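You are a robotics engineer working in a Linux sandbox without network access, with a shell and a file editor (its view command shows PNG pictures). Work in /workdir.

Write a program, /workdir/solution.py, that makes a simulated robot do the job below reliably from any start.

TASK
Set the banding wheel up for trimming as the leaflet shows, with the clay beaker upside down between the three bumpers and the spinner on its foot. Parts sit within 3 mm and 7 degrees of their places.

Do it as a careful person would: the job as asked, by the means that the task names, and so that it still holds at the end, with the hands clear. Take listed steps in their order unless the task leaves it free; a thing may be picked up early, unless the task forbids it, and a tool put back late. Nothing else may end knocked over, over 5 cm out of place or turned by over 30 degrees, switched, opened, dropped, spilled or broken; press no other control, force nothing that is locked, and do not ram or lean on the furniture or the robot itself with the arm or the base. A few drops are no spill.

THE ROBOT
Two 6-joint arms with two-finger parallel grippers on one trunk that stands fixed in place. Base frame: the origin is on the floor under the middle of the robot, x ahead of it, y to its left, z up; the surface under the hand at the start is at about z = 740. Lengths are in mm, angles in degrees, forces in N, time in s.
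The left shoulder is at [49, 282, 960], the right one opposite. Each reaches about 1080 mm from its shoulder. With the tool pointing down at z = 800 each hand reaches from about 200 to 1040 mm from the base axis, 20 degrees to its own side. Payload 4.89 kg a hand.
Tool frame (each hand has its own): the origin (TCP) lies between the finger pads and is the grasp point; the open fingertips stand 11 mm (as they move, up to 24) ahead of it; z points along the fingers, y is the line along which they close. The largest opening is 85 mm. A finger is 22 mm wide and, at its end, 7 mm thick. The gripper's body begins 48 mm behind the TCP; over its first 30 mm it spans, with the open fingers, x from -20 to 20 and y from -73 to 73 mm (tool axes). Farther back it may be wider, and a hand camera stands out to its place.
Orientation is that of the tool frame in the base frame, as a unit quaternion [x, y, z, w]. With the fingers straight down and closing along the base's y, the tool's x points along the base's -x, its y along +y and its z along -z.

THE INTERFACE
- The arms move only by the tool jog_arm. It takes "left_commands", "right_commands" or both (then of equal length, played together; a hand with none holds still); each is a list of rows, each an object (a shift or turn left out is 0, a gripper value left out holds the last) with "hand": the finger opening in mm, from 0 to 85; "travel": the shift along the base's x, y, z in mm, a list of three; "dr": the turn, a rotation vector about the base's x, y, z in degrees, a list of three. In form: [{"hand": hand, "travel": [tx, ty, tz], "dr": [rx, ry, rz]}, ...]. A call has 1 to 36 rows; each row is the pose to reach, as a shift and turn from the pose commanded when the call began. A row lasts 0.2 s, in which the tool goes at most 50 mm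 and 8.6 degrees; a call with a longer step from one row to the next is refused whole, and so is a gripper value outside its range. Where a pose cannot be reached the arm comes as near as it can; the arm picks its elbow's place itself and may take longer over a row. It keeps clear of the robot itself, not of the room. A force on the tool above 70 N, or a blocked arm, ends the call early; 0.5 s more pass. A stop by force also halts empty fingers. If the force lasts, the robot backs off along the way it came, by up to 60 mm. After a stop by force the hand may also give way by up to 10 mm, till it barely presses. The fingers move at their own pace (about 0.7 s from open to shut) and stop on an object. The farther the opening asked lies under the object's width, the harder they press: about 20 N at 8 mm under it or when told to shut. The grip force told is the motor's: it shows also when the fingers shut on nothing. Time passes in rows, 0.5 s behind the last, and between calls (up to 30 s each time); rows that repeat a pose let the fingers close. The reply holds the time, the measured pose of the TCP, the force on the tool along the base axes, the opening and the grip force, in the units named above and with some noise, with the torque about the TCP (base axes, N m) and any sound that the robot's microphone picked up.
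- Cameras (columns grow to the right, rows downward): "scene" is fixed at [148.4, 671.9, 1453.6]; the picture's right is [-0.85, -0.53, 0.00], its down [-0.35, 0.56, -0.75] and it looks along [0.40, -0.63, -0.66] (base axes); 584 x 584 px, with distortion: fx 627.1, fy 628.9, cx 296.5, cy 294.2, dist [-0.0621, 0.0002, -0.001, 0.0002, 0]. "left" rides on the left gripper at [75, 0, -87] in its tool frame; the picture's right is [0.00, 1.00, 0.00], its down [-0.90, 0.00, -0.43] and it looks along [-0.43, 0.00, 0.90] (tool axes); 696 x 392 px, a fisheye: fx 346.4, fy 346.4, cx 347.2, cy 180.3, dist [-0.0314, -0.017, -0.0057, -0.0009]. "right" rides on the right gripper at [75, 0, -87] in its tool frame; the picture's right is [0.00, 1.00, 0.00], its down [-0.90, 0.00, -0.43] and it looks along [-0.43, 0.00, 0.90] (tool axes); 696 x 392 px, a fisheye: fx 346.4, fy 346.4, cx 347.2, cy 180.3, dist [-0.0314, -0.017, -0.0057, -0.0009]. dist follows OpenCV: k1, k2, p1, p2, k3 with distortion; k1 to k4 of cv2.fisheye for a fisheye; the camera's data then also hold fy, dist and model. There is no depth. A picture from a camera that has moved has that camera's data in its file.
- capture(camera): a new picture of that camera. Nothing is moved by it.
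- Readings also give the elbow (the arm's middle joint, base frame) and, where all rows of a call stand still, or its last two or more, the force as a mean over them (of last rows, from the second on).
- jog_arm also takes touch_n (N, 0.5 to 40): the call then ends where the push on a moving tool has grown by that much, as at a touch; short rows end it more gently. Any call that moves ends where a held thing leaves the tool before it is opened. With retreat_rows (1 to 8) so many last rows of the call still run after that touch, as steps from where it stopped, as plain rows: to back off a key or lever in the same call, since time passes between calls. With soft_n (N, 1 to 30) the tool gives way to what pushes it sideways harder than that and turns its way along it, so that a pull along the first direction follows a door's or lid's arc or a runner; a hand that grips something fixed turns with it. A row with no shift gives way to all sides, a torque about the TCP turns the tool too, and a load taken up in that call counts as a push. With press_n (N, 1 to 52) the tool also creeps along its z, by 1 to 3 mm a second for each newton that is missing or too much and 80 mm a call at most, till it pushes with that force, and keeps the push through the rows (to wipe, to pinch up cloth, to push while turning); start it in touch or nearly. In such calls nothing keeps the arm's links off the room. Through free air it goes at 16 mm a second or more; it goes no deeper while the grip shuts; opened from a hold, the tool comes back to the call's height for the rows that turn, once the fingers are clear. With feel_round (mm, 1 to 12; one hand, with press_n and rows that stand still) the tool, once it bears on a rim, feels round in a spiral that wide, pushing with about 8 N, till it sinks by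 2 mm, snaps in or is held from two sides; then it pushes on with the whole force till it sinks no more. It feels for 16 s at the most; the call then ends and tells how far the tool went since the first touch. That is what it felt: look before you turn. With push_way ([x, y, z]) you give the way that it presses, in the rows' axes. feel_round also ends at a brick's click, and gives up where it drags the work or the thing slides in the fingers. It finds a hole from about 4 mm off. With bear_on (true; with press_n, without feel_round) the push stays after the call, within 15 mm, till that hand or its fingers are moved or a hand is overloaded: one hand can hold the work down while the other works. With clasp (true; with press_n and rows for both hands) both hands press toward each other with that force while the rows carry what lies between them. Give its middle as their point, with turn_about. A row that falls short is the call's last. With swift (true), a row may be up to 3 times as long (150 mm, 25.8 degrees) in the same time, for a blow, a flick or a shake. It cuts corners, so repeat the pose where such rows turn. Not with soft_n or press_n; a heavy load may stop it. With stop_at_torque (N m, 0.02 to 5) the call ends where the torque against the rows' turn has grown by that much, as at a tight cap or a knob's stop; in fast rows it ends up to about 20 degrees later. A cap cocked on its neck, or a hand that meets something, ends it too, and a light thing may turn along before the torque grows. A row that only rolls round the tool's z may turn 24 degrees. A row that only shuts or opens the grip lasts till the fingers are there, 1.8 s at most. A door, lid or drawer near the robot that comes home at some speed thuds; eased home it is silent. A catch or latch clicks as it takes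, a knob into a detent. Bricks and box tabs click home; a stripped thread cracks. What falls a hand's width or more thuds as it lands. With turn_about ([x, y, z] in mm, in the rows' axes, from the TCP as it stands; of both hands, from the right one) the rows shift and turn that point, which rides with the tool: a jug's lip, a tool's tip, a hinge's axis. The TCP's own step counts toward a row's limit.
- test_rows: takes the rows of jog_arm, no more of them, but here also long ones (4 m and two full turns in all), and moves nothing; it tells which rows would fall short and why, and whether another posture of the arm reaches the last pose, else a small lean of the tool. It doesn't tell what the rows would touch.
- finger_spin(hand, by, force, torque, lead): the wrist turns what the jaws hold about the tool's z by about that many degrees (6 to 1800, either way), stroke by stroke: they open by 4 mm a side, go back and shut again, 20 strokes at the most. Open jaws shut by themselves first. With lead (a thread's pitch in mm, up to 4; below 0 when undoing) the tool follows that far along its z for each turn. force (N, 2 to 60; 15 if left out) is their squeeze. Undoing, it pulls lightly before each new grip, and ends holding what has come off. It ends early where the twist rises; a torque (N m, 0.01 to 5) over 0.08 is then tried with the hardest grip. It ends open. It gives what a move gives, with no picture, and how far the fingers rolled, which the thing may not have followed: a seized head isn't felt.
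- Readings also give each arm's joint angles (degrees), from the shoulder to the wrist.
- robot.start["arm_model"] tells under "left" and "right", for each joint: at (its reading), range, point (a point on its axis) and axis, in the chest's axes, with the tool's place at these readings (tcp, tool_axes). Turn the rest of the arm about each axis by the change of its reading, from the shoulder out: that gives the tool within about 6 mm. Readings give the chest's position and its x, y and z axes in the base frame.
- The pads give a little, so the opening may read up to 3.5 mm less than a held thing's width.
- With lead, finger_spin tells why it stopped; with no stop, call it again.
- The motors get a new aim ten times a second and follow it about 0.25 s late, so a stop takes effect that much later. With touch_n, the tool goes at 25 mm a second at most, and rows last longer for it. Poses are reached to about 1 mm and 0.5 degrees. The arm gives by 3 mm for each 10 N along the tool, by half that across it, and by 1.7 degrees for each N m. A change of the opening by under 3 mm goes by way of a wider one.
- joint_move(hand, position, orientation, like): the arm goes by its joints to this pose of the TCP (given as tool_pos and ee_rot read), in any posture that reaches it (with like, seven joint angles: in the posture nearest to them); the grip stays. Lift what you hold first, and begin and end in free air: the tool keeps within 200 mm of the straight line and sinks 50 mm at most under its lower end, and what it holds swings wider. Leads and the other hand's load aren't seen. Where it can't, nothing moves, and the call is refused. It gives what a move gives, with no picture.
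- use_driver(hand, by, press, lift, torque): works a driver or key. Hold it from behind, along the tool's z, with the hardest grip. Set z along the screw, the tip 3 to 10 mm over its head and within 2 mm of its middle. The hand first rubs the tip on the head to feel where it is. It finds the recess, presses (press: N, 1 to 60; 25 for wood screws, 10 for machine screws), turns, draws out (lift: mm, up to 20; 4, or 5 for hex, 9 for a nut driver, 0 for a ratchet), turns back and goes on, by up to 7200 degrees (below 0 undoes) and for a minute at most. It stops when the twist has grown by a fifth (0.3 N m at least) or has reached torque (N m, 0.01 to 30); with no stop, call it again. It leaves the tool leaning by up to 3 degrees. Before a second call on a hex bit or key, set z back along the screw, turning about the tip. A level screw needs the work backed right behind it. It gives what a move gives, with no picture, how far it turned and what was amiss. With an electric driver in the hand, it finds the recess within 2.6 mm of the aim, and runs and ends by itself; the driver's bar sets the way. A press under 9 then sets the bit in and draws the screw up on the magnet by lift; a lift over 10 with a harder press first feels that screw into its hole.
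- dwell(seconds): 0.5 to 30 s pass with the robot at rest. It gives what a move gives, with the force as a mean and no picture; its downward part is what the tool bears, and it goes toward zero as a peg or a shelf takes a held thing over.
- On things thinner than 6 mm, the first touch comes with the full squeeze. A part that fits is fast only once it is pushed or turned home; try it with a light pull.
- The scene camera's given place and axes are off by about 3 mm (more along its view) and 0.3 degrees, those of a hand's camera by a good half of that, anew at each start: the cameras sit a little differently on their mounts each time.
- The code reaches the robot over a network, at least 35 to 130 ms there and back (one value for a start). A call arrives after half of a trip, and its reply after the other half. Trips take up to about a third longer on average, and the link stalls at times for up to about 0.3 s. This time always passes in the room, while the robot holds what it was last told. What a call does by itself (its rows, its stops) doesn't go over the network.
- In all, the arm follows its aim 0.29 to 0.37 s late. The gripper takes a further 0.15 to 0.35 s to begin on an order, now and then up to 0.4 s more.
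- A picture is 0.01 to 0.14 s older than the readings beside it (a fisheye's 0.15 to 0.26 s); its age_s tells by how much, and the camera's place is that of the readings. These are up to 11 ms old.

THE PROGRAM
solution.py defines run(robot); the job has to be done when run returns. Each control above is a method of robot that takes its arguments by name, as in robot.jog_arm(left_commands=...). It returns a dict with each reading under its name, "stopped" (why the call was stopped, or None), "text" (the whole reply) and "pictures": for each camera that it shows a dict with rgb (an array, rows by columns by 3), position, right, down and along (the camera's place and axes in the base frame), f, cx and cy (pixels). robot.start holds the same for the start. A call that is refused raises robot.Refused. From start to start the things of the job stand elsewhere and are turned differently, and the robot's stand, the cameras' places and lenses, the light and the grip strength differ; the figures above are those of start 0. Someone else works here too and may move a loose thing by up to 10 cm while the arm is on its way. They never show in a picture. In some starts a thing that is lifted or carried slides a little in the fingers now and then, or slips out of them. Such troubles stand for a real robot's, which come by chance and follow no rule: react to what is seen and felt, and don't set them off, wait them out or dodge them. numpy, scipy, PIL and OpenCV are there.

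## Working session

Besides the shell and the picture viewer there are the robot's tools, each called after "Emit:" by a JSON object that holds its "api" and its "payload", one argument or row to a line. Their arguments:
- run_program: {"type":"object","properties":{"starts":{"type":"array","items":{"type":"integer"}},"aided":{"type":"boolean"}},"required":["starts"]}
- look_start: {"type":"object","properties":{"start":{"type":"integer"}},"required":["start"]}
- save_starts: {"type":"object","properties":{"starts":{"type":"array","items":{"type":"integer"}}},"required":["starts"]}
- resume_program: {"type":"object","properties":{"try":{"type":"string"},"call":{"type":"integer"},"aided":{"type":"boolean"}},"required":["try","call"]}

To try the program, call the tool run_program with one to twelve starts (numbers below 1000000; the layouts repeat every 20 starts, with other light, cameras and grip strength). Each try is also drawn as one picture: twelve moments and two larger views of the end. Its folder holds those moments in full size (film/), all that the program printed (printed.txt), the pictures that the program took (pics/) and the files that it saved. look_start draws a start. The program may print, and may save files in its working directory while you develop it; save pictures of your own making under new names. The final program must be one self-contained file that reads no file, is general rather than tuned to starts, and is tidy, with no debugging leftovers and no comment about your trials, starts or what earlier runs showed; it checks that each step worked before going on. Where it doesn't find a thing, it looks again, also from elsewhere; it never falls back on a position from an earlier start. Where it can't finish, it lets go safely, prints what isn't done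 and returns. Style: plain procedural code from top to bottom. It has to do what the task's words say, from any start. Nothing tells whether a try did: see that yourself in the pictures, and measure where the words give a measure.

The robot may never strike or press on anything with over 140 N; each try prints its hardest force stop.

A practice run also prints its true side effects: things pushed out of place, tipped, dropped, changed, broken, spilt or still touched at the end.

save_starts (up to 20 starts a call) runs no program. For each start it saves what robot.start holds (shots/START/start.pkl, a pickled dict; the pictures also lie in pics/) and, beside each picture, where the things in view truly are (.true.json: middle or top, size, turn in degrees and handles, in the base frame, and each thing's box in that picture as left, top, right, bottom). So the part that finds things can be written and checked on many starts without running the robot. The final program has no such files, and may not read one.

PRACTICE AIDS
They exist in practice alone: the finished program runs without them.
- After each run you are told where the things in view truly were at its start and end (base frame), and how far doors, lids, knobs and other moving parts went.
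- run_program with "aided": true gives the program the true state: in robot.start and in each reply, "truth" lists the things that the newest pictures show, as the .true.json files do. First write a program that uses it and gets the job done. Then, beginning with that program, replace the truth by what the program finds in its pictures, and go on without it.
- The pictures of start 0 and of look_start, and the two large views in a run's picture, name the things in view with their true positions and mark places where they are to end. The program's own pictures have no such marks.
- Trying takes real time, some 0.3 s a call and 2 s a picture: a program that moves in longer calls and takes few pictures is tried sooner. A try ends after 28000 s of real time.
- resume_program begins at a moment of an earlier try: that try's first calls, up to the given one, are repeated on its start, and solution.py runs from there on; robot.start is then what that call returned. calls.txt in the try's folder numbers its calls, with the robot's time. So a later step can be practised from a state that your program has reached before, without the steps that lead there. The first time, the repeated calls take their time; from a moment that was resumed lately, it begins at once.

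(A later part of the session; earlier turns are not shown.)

View /tmp/a.png

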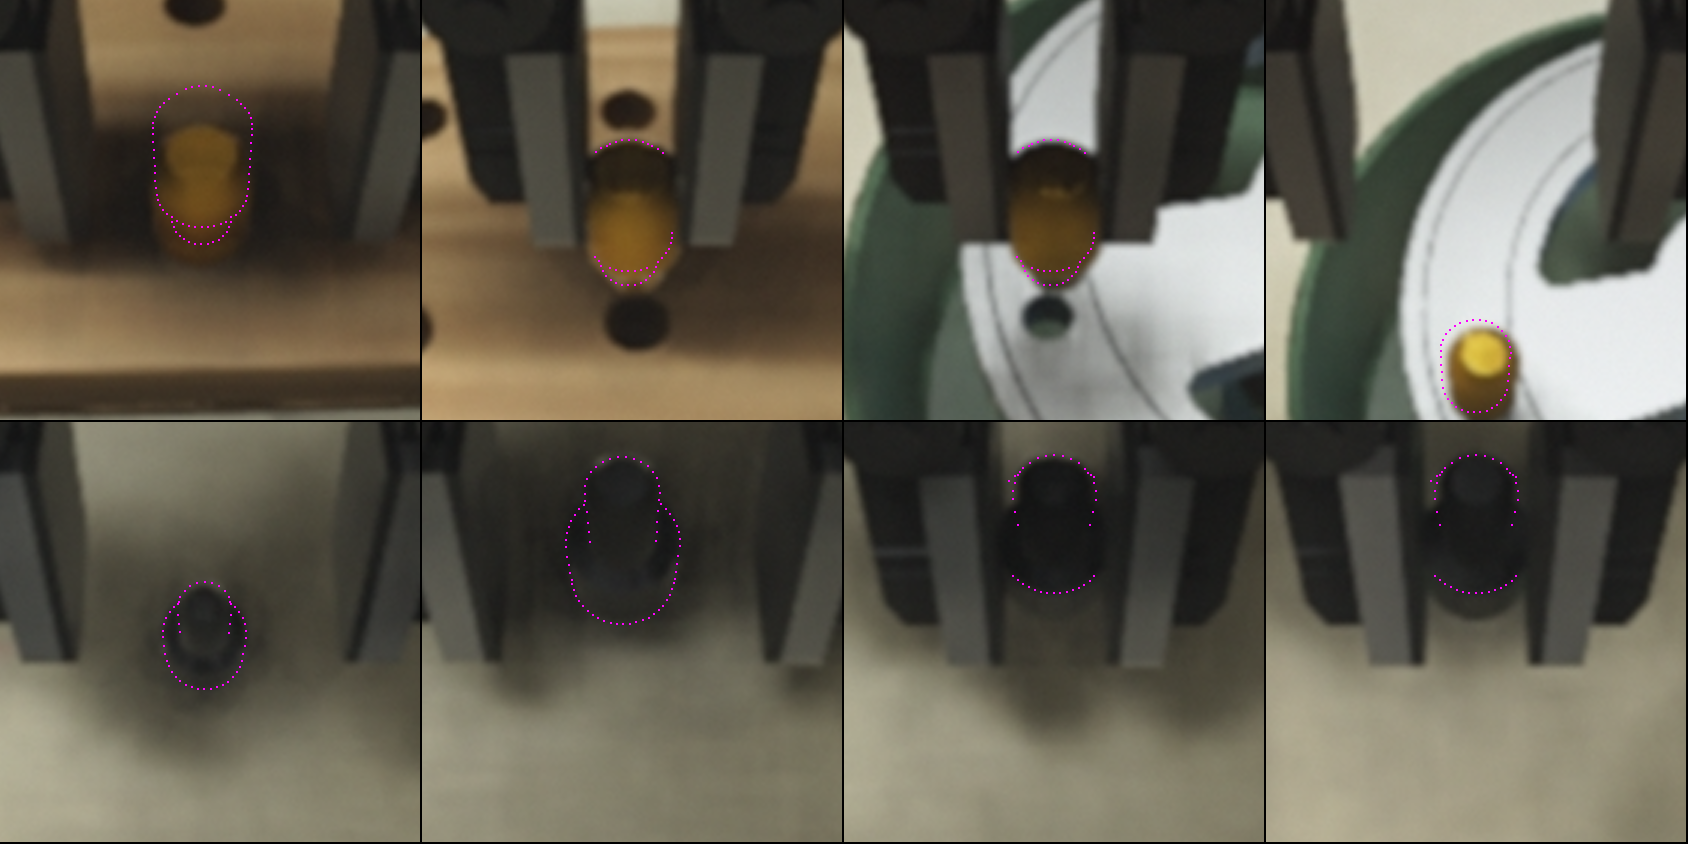

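```bash
cd /workdir && wc -l src/*.py && cat src/a_models.py src/b_vision.py
```

```text
  175 src/a_models.py
  292 src/b_vision.py
  285 src/c_finding.py
  220 src/d_motion.py
  225 src/e_looking.py
  413 src/f_handling.py
 1610 total
"""Set the banding wheel up for trimming, in the order of the leaflet.

Lengths are in mm and angles in degrees.  The pose of a part or of a tool is a
4 x 4 matrix; a part's origin is the middle of its foot and its z is its axis.
"""
import cv2
import numpy as np
from scipy import ndimage
from scipy.spatial.transform import Rotation

# ---------------------------------------------------------------- the parts

# Outlines (radius, height) of the turned parts, from the foot outward and up.
PROFILE = {
    "stand": [(0, 0), (65, 0), (65, 10), (63.7, 11), (17, 14), (17, 48.2), (15, 50),
              (6, 50), (6, 80), (3.7, 83.2), (0, 83.2)],
    "pan": [(17.8, 0), (88, 0), (92.8, 2), (100, 56.6), (97, 56.6), (89, 6), (86, 3),
            (21.5, 3), (21.5, 23), (20.5, 24), (17.8, 24), (17.8, 0)],
    "bearing": [(7, 0), (15.2, 0), (15.9, 0.7), (15.9, 11.3), (15.2, 12), (7, 12), (7, 0)],
    "head": [(0, 0), (20, 0), (20, 22), (75, 22), (75, 32), (0, 32)],
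    "pin": [(0, 0), (3, 0), (4, 1.5), (4, 9), (6, 9), (6, 22.3), (4.2, 25), (0, 25)],
    "bat": [(20.7, 0), (78, 0), (78, 10), (20.7, 10), (20.7, 0)],
    "post": [(0, 0), (3, 0), (4, 1.5), (4, 9), (7, 9), (7, 23), (4, 23), (4, 41), (2.8, 43), (0, 43)],
    "bumper": [(5, 0), (13, 0), (14, 1.4), (14, 14.6), (13, 16), (6, 16), (5, 15.4), (5, 0)],
    "beaker": [(0, 0), (28, 0), (28, 51), (26.5, 58.4), (22.5, 66), (18, 66), (18, 62), (0, 62)],
    "spinner": [(0, 0), (15.5, 0), (15.5, 12.6), (14.1, 14), (0, 14)],
    "board": [(0, 0), (25, 0), (25, 15), (0, 15)],
}
# Corners of the outline that show as a sharp line also where they are no silhouette.
CREASES = {"stand": [4, 5, 9], "bearing": [5], "head": [4], "bat": [2, 3], "beaker": [4, 5]}
PIN_CIRCLE = 63.0
POST_CIRCLE = 43.0
# Holes in the top face: (circle they lie on, angle of the first of three, radius).
HOLES = {"head": [(PIN_CIRCLE, 0, 4.2)], "bat": [(PIN_CIRCLE, 0, 6.8), (POST_CIRCLE, 60, 4.45)]}
# Arcs of the head's three windows: (radius, half of the angle that they span).
WINDOWS = {"head": [(27, 27), (50, 36)]}
THIRDS = (0, 120, 240)
# Where a part goes: (its base, distance from the base's axis, first angle, height of its foot, depth of the fit).
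SEATS = {"pan": ("stand", 0, 0, 20, 63), "bearing": ("pan", 0, 0, 30, 33), "head": ("pan", 0, 0, 42, 21),
         "pin": ("head", PIN_CIRCLE, 0, 23, 9), "bat": ("head", 0, 0, 32, 16),
         "post": ("bat", POST_CIRCLE, 60, 1, 9), "bumper": ("bat", POST_CIRCLE, 60, 24, 20),
         "beaker": ("bat", 0, 0, 10, 34), "spinner": ("beaker", 0, 0, 62, 4)}
STAGES = ["stand", *SEATS]
BULKY = ("pan", "head", "bat")
SLENDER = ("pin", "post")
SQUAT = ("bearing", "bumper", "spinner")
# Rings (radius, height) on which a part shows its own colour.
BODY = {"stand": [(35, 13), (55, 11)], "pan": [(40, 3), (70, 3)], "bearing": [(11.5, 12)], "head": [(56, 32)],
        "pin": [(1.5, 4), (2.5, 13), (2.5, 20)], "bat": [(30, 10), (53, 10)], "post": [(3.5, 16), (1, 28), (1, 38)],
        "bumper": [(10, 15)], "beaker": [(12, 62), (20, 50)], "spinner": [(9, 13)]}
# Colours against the table's, as ranges of log(red / green), log(blue / green) and log(brightness).
COLOUR = {"stand": [(-0.6, -0.14), (0.12, 0.6), (-1.8, 0.1)],
          "pan": [(-0.5, -0.1), (-0.2, 0.07), (-1.8, 0.0)],
          "bearing": [(-0.1, 0.06), (-0.05, 0.2), (-1.4, 0.8)],
          "head": [(-0.14, 0.02), (0.0, 0.22), (-1.0, 1.0)],
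          "pin": [(0.06, 0.45), (-1.2, -0.3), (-2.5, 0.4)],
          "bat": [(0.11, 0.4), (-0.3, 0.04), (-1.4, -0.05)],
          "post": [(-0.12, 0.08), (-0.08, 0.25), (-3.0, -0.7)],
          "bumper": [(0.4, 1.4), (-0.3, 0.12), (-1.8, 0.05)],
          "beaker": [(-0.04, 0.06), (-0.04, 0.14), (-0.9, 1.0)],
          "spinner": [(0.0, 0.4), (-1.4, -0.28), (-1.6, 0.6)],
          "wood": [(0.09, 0.35), (-0.4, -0.1), (-1.3, 0.2)],
          "table": [(-0.03, 0.05), (-0.08, 0.05), (-0.8, 1.0)]}
# Edges of an open finger as its camera sees them, in the tool frame: (from, to, points to use).
FINGER_EDGES = [((9.7, 43, 9.5), (9.7, 49.3, 9.5), 8), ((8.2, 42.03, 9.5), (-7.7, 42.03, 9.5), 14),
                ((-9.7, 42.03, 7.5), (-9.7, 42.03, -25.5), 20), ((9.7, 50.3, 8.5), (9.7, 50.3, 2.5), 6),
                ((9.7, 45.2, 6.5), (9.7, 45.2, -23.5), 14)]

HEIGHT = {name: max(z for _, z in outline) for name, outline in PROFILE.items()}
RADIUS = {name: max(r for r, _ in outline) for name, outline in PROFILE.items()}

TABLE = 740.0
UP = np.array([0.0, 0.0, 1.0])
CELL = 0.25
SECTION = {}


# ---------------------------------------------------------------- geometry

def heading(angle):
    return np.array([np.cos(np.radians(angle)), np.sin(np.radians(angle)), 0.0])


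def pose_at(position, turn=(0, 0, 0)):
    """Pose from a position and a rotation vector."""
    pose = np.eye(4)
    pose[:3, :3] = Rotation.from_rotvec(np.array(turn, float), degrees=True).as_matrix()
    pose[:3, 3] = position
    return pose


def upright(xy, z, yaw=0.0):
    return pose_at((xy[0], xy[1], z), (0, 0, yaw))


def shifted(pose, shift):
    return pose_at(shift) @ pose


def apply(pose, points):
    """Points carried by a pose, or by each of a stack of poses."""
    shift = pose[:3, 3] if pose.ndim == 2 else pose[:, None, :3, 3]
    return np.asarray(points, float) @ np.swapaxes(pose[..., :3, :3], -1, -2) + shift


def inverse(pose):
    return np.linalg.inv(pose)


def yaw_of(pose):
    return np.degrees(np.arctan2(pose[1, 0], pose[0, 0]))


def tilt_of(pose):
    return np.degrees(np.arccos(np.clip(pose[2, 2], -1, 1)))


def tilt_axis(pose):
    """The level axis about which a pose is tilted."""
    return heading(np.degrees(np.arctan2(pose[0, 2], -pose[1, 2])))


def wrap(angle, period=360):
    return (angle + period / 2) % period - period / 2


def flat_distance(a, b):
    return float(np.hypot(a[0] - b[0], a[1] - b[1]))


def middle(name, pose):
    return apply(pose, (0, 0, HEIGHT[name] / 2))


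def waist(name, pose):
    """The middle of a part's thickest stretch."""
    return apply(pose, (0, 0, 16)) if name in SLENDER else middle(name, pose)


def seats_on_base(name):
    """The places of a part's foot, in the frame of its base."""
    _, distance, angle, height, _ = SEATS[name]
    return [distance * heading(angle + third) + height * UP for third in (THIRDS if distance else (0,))]


def depth_in(name, points):
    """How deep points (in the part's frame) lie in the part; below 0 outside."""
    margin = 20
    if name not in SECTION:
        shape = (int((HEIGHT[name] + 2 * margin) / CELL), int((RADIUS[name] + margin) / CELL))
        solid = np.zeros(shape, np.uint8)
        cv2.fillPoly(solid, [np.round((np.array(PROFILE[name]) + (0, margin)) / CELL).astype(np.int32)], 1)
        SECTION[name] = CELL * (ndimage.distance_transform_edt(solid) - ndimage.distance_transform_edt(1 - solid))
    table = SECTION[name]
    row = np.clip(np.round((points[..., 2] + margin) / CELL), 0, table.shape[0] - 1).astype(int)
    col = np.clip(np.round(np.hypot(points[..., 0], points[..., 1]) / CELL), 0, table.shape[1] - 1).astype(int)
    return table[row, col]


def fingertip(gap):
    """How far the fingertips stand ahead of the TCP at this opening."""
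    return np.sqrt(57.5 ** 2 - (gap / 2 - 5.5) ** 2) - 33


def gripper_blocks(gap):
    """Convex blocks in the tool frame, each as two end faces (z, half width in x, y from, y to)."""
    tip, y = fingertip(gap), gap / 2
    blocks = []
    for faces in ([(tip, 11, y, y + 7.5), (tip - 38, 11, y, y + 14)],
                  [(tip - 35, 14, y + 3, y + 29), (tip - 56, 20, y, y + 31)],
                  [(tip - 46, 20, y + 3, y + 31), (-78, 20, 6, 64)]):
        blocks.append(faces)
        blocks.append([(z, x, -b, -a) for z, x, a, b in faces])
    blocks.append([(-48, 20, -14, 14), (-78, 30, -38, 38)])
    return blocks
# ---------------------------------------------------------------- pictures

def pixels(view, points):
    """Where points given in the camera's frame show in the fisheye picture."""
    off_axis = np.hypot(points[..., 0], points[..., 1]) + 1e-9
    angle = np.arctan2(off_axis, points[..., 2])
    radius = angle * np.polyval(view["lens"], np.minimum(angle, 1.3) ** 2)
    return view["centre"] + view["focal"] * points[..., :2] * (radius / off_axis)[..., None]


def project(view, points):
    return pixels(view, apply(inverse(view["camera"]), points))


def sample(image, uv):
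    """Values of an image at pixel positions of any shape."""
    flat = uv.reshape(-1, 2).astype(np.float32)
    count = len(flat)
    flat = np.pad(flat, ((0, -count % 1024 + 1024), (0, 0))).reshape(-1, 1024, 2)
    values = cv2.remap(image, flat, None, cv2.INTER_LINEAR)
    return values.reshape((-1,) + image.shape[2:])[:count].reshape(uv.shape[:-1] + image.shape[2:])


def make_view(picture, tool, gap, mount, white=None):
    """A picture with its camera's pose and a mask of what the gripper leaves clear.

    Its light is linear and relative to white, the table's colour; without that, it is measured.
    """
    view = {"camera": tool @ mount, "tool": tool,
            "centre": np.array([picture["cx"], picture["cy"]]),
            "focal": np.array([picture["f"], picture["fy"]]),
            "lens": list(picture["dist"])[::-1] + [1.0]}
    rgb = picture["rgb"].astype(np.float32)
    rows, cols = np.indices(rgb.shape[:2])
    clear = (np.hypot(cols - picture["cx"], rows - picture["cy"]) < 0.985 * picture["f"]).astype(np.uint8)
    clear[:3], clear[-3:] = 0, 0
    for faces in gripper_blocks(gap):
        corners = np.array([(side * x, y, z) for z, x, a, b in faces for side in (-1, 1) for y in (a, b)])
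        uv = project(view, apply(tool, (corners[:, None] + corners).reshape(-1, 3) / 2))
        cv2.fillConvexPoly(clear, cv2.convexHull(np.round(uv).astype(np.int32)), 0)
    view["clear"] = cv2.erode(clear, np.ones((5, 5), np.uint8)).astype(np.float32)
    if white is None:
        uv = project(view, table_grid(TABLE)[40:320:3, 130:-130:3])
        colours = sample(rgb, uv)[sample(view["clear"], uv) > 0.99]
        colours = colours[colours.max(1) < max(245, np.percentile(colours.max(1), 20) + 1)]
        balance = np.median(colours / (colours[:, 1:2] + 1), 0)
        white = (balance * np.median(colours[:, 1])).astype(np.float32)
    # A channel that is blown out is taken to be as bright as the brightest one.
    blown, tone = np.clip((rgb - 240) / 12, 0, 1), (rgb + 4) / (white + 4)
    tone += blown * (tone.max(2, keepdims=True) - tone)
    view["white"], view["true colour"] = white, view["clear"] * (1 - blown.max(2))
    view["light"] = cv2.GaussianBlur(tone ** 2, (0, 0), 0.7)
    return view


def likeness(light, name):
    """How well (0 to 1) these colours suit the thing."""
    red, green, blue = np.moveaxis(np.log(light + 1e-4) / 2, -1, 0)
    misfit = 0
    tints = (red - green, blue - green, (red + green + blue) / 3)
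    for tint, (low, high), slack in zip(tints, COLOUR[name], (0.04, 0.06, 0.2)):
        misfit = misfit + ((tint - np.clip(tint, low, high)) / slack) ** 2
    return np.exp(-misfit)


# ---------------------------------------------------------------- edges of a part

def arc(radius, z, angles, centre=(0, 0)):
    """Points of a level circle with their tangents."""
    cos, sin = np.cos(angles), np.sin(angles)
    return np.stack([centre[0] + radius * cos, centre[1] + radius * sin, np.full_like(cos, z),
                     -sin, cos, np.zeros_like(cos)], -1)


def circle(count):
    return np.linspace(0, 2 * np.pi, count, endpoint=False)


def edge_lines(name, eye, spacing):
    """Points and tangents of the edges that face an eye, all in the part's frame."""
    outline = np.array(PROFILE[name], float)
    steps = np.diff(outline, axis=0)
    normals = steps[:, ::-1] * (1, -1)
    eye_radius, eye_angle = np.hypot(eye[0], eye[1]) + 1e-9, np.arctan2(eye[1], eye[0])
    lines = []
    for i, (r, z) in enumerate(outline[:-1]):
        before, after, crease = normals[i - 1], normals[i], i in CREASES.get(name, [])
        if r > 0 and (crease or before[0] * after[1] > before[1] * after[0]):
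            angles = circle(int(np.clip(6.3 * r / spacing, 16, 120)))
            sight = np.stack([eye_radius * np.cos(angles) - r, np.full_like(angles, eye[2] - z)], -1)
            facing = (sight @ before > 0).astype(int) + (sight @ after > 0)
            lines.append(arc(r, z, eye_angle + angles[(facing == 1) | ((facing == 2) & crease)]))
        cosine = (r - after[1] * (eye[2] - z) / after[0]) / eye_radius if after[0] > 0 else 1
        if abs(cosine) < 1:
            length = np.hypot(*steps[i]) * np.sqrt(1 - cosine ** 2) * eye_radius / np.linalg.norm(eye)
            count = max(1, int(length / spacing))
            along = outline[i] + steps[i] * ((np.arange(count) + 0.5) / count)[:, None]
            for side in (-1, 1):
                out = heading(np.degrees(eye_angle + side * np.arccos(cosine)))
                tangent = (steps[i, 0] * out + steps[i, 1] * UP) / np.hypot(*steps[i])
                lines.append(np.hstack([along[:, :1] * out + along[:, 1:] * UP, np.tile(tangent, (count, 1))]))
    for third in THIRDS:
        for distance, angle, radius in HOLES.get(name, []):
            lines.append(arc(radius, HEIGHT[name], circle(20), distance * heading(angle + third)))
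        for radius, half in WINDOWS.get(name, []):
            lines.append(arc(radius, HEIGHT[name], np.radians(third + 60 + np.linspace(-half, half, 14))))
    return np.vstack(lines)


def unhidden(points, eye, pose, others):
    """Which points (in the frame of the part at pose, as is the eye) none of the other parts hides."""
    sight = (eye - points) / np.linalg.norm(eye - points, axis=1, keepdims=True)
    rays = points[:, None] + sight[:, None] * np.arange(1.0, 110.0, 1.5)[:, None]
    keep = np.ones(len(points), bool)
    for other, other_pose in others:
        keep &= depth_in(other, apply(inverse(other_pose) @ pose, rays)).max(1) < 0.4
    return keep


def finger_lines():
    """Points and tangents of the edges of the wide open fingers, in the tool frame."""
    lines = []
    for start, end, count in FINGER_EDGES:
        for side in ((1, 1, 1), (1, -1, 1)):
            points = np.linspace(start, end, count) * side
            tangent = (points[-1] - points[0]) / np.linalg.norm(points[-1] - points[0])
            lines.append(np.hstack([points, np.tile(tangent, (count, 1))]))
    return np.vstack(lines)


def visible_edges(view, name, pose, others=()):
    """The edges of a part that a picture shows, with those of the small parts seated round on it."""
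    if name == "fingers":
        return finger_lines()
    eye = apply(inverse(pose), view["camera"][:3, 3])
    spacing = 2 * np.linalg.norm(eye) / view["focal"][0]
    lines, solids = [edge_lines(name, eye, spacing)], [(name, pose)]
    for other, other_pose in others:
        if other in SLENDER + ("bumper",) and SEATS[other][0] == name:
            foot = apply(inverse(pose), other_pose[:3, 3])
            if np.hypot(np.hypot(*foot[:2]) - SEATS[other][1], foot[2] - SEATS[other][3]) < 6:
                seat = min(seats_on_base(other), key=lambda seat: flat_distance(seat, foot))
                lines.append(edge_lines(other, eye - seat, spacing) + (*seat, 0, 0, 0))
                other_pose = pose @ pose_at(seat)
        solids.append((other, other_pose))
    lines = np.vstack(lines)
    lines = lines[unhidden(lines[:, :3], eye, pose, solids)]
    # Rings that are seen edge-on crowd into few pixels, which are to count only once.
    cells = np.round(project(view, apply(pose, lines[:, :3])) / 1.3) @ (1, 10000)
    return lines[np.sort(np.unique(cells, return_index=True)[1])]


def in_picture(view, pose, lines):
    """Pixels and normals of edge points, for one pose or a stack of them."""
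    uv = project(view, apply(pose, lines[:, :3]))
    along = project(view, apply(pose, lines[:, :3] + 0.1 * lines[:, 3:])) - uv
    return uv, along[..., ::-1] * (1, -1) / (np.linalg.norm(along, axis=-1, keepdims=True) + 1e-9)


def contrast(view, uv, normals):
    """The step in light across these pixels: as it is, and measured against the brightness there."""
    a, b = sample(view["light"], uv + 0.8 * normals), sample(view["light"], uv - 0.8 * normals)
    step = np.linalg.norm(a - b, axis=-1)
    return step, step / (2 * ((a + b).mean(-1) / 2 + 0.02) ** 0.75)


def nearest_edges(view, uv, normals, reach):
    """Offsets along the normals to the best edge within reach pixels, and how far to trust each."""
    offsets = np.arange(-reach - 1, reach + 1.01, 0.5)
    line = uv[:, None] + normals[:, None] * offsets[:, None]
    step, strength = contrast(view, line, normals[:, None])
    peak = (step[:, 1:-1] >= step[:, :-2]) & (step[:, 1:-1] > step[:, 2:])
    merit = peak * (strength / (strength + 0.15) * np.exp(-0.5 * (offsets / reach) ** 2))[:, 1:-1]
    rows, best = np.arange(len(uv)), merit.argmax(1) + 1
    low, top, high = step[rows, best - 1], step[rows, best], step[rows, best + 1]
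    offset = offsets[best] + 0.25 * np.clip((high - low) / (2 * top - low - high + 1e-9), -1, 1)
    trust = np.clip((strength[rows, best] - 0.025) / 0.06, 0, 1) * peak.any(1)
    return offset, trust * (sample(view["clear"], line[rows, best]) > 0.99)


def fit_edges(views, name, poses, spread, others=(), reaches=(4, 3, 2, 1.5, 1.5)):
    """Find the numbers x for which the part's edges lie on those of the pictures.

    poses(x, view) gives the poses of the part and of the camera; spread is how far each
    number may be expected to lie from 0.  Returns x and the share of edges that are met.
    """
    spread = np.array(spread, float)
    x = np.zeros(len(spread))
    for reach in reaches:
        slopes, misses, trusts = [], [], []
        for view in views:
            pose, camera = poses(x, view)
            lines = visible_edges(dict(view, camera=camera), name, pose, others)
            uv, normals = in_picture(dict(view, camera=camera), pose, lines)
            keep = sample(view["clear"], uv) > 0.99
            if keep.sum() < 6:
                continue
            points, uv, normals = lines[keep, :3], uv[keep], normals[keep]
            offset, trust = nearest_edges(view, uv, normals, reach)
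            columns = []
            for nudge in 0.01 * np.eye(len(x)):
                pose, camera = poses(x + nudge, view)
                columns.append(((pixels(view, apply(inverse(camera) @ pose, points)) - uv) * normals).sum(1) / 0.01)
            slopes.append(np.stack(columns, 1))
            misses.append(offset)
            trusts.append(trust)
        if not slopes:
            return x, 0.0
        slope, miss, trust = np.vstack(slopes), np.concatenate(misses), np.concatenate(trusts)
        change = np.zeros(len(x))
        for scale in (reach / 2, reach / 3, reach / 3):
            weight = trust / (1 + ((miss - slope @ change) / scale) ** 2)
            change = np.linalg.solve(slope.T @ (slope * weight[:, None]) + np.diag(spread ** -2),
                                     slope.T @ (weight * miss) - x / spread ** 2)
        x = x + change
    return x, float((trust * (np.abs(miss - slope @ change) < 0.9)).sum() / (len(miss) + 4))


def fit_pose(views, name, pose, spread, others=(), axes=np.eye(3), reaches=(4, 3, 2, 1.5, 1.5)):
    """Refine a pose; spread tells how free it is to shift along and to turn about each axis.

    Returns the pose and how well (0 to 1) edges and colour bear it out.
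    """
    free = np.array(spread) > 0
    pivot = middle(name, pose)

    def poses(x, view):
        twist = np.zeros(6)
        twist[free] = x
        return pose_at(pivot + axes @ twist[:3], axes @ twist[3:]) @ shifted(pose, -pivot), view["camera"]

    x, share = fit_edges(views, name, poses, np.array(spread)[free], others, reaches)
    fitted = poses(x, views[0])[0]
    return fitted, share * float(colour_match(views, name, fitted[None], others)[0])


def fit_mount(views, mount):
    """The camera's true pose on the gripper, from where the open fingers show; and the share of edges met."""
    views = [dict(view, clear=np.ones_like(view["clear"])) for view in views]
    spread = np.array([1.4, 1.4, 3, 0.18, 0.18, 0.18]) / np.sqrt(len(views))
    x, share = fit_edges(views, "fingers", lambda x, view: (np.eye(4), mount @ pose_at(x[:3], x[3:])),
                         spread, reaches=(12, 8, 5, 3, 2, 1.5))
    return mount @ pose_at(x[:3], x[3:]), share


def colour_match(views, name, poses, others=()):
    """For each of a stack of near poses, how well (0 to 1) the part's body has its colour; some may glint."""
    body = np.vstack([arc(r, z, circle(12))[:, :3] for r, z in BODY[name]])
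    pose = poses[len(poses) // 2]
    total, count = np.ones(len(poses)), 1.0
    for view in views:
        points = body[unhidden(body, apply(inverse(pose), view["camera"][:3, 3]), pose, others)]
        uv = project(view, apply(poses, points))
        clear = sample(view["true colour"], uv)
        total = total + (clear * likeness(sample(view["light"], uv), name)).sum(1)
        count = count + clear.sum(1)
    return np.minimum(1, 1.3 * total / count)


def peaks_of(views, name, poses, others=(), wanted=3):
    """Of a stack of near poses, a few distinct ones whose edges and colour stand out most: (pose, by how much)."""
    total, count = 0, 8.0
    for view in views:
        lines = visible_edges(view, name, poses[len(poses) // 2], others)
        uv, normals = in_picture(view, poses, lines[::1 + len(lines) // 200])
        clear = sample(view["clear"], uv)
        strength = contrast(view, uv, normals)[1]
        total = total + (clear * strength / (strength + 0.15)).sum(1)
        count = count + clear.sum(1)
    scores = total / count * colour_match(views, name, poses, others)
    peaks = []
    while len(peaks) < wanted and scores.max() >= 0:
        peaks.append((poses[scores.argmax()], float(scores.max())))
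        scores[np.linalg.norm(poses[:, :3, 3] - peaks[-1][0][:3, 3], axis=1) < 3.5] = -1
    return peaks


def best_of(views, name, poses, others=()):
    return peaks_of(views, name, poses, others, 1)[0]


def slid(pose, reach, step, axes=np.eye(3)[:2]):
    """A stack of the pose shifted over a square grid."""
    offsets = step * np.arange(-round(reach / step), round(reach / step) + 1)
    poses = np.tile(pose, (len(offsets) ** 2, 1, 1))
    poses[:, :3, 3] += np.stack(np.meshgrid(offsets, offsets), -1).reshape(-1, 2) @ axes
    return poses


def spun(pose, angles):
    """A stack of the pose turned about its own axis."""
    return np.array([pose @ pose_at((0, 0, 0), (0, 0, angle)) for angle in angles])
```

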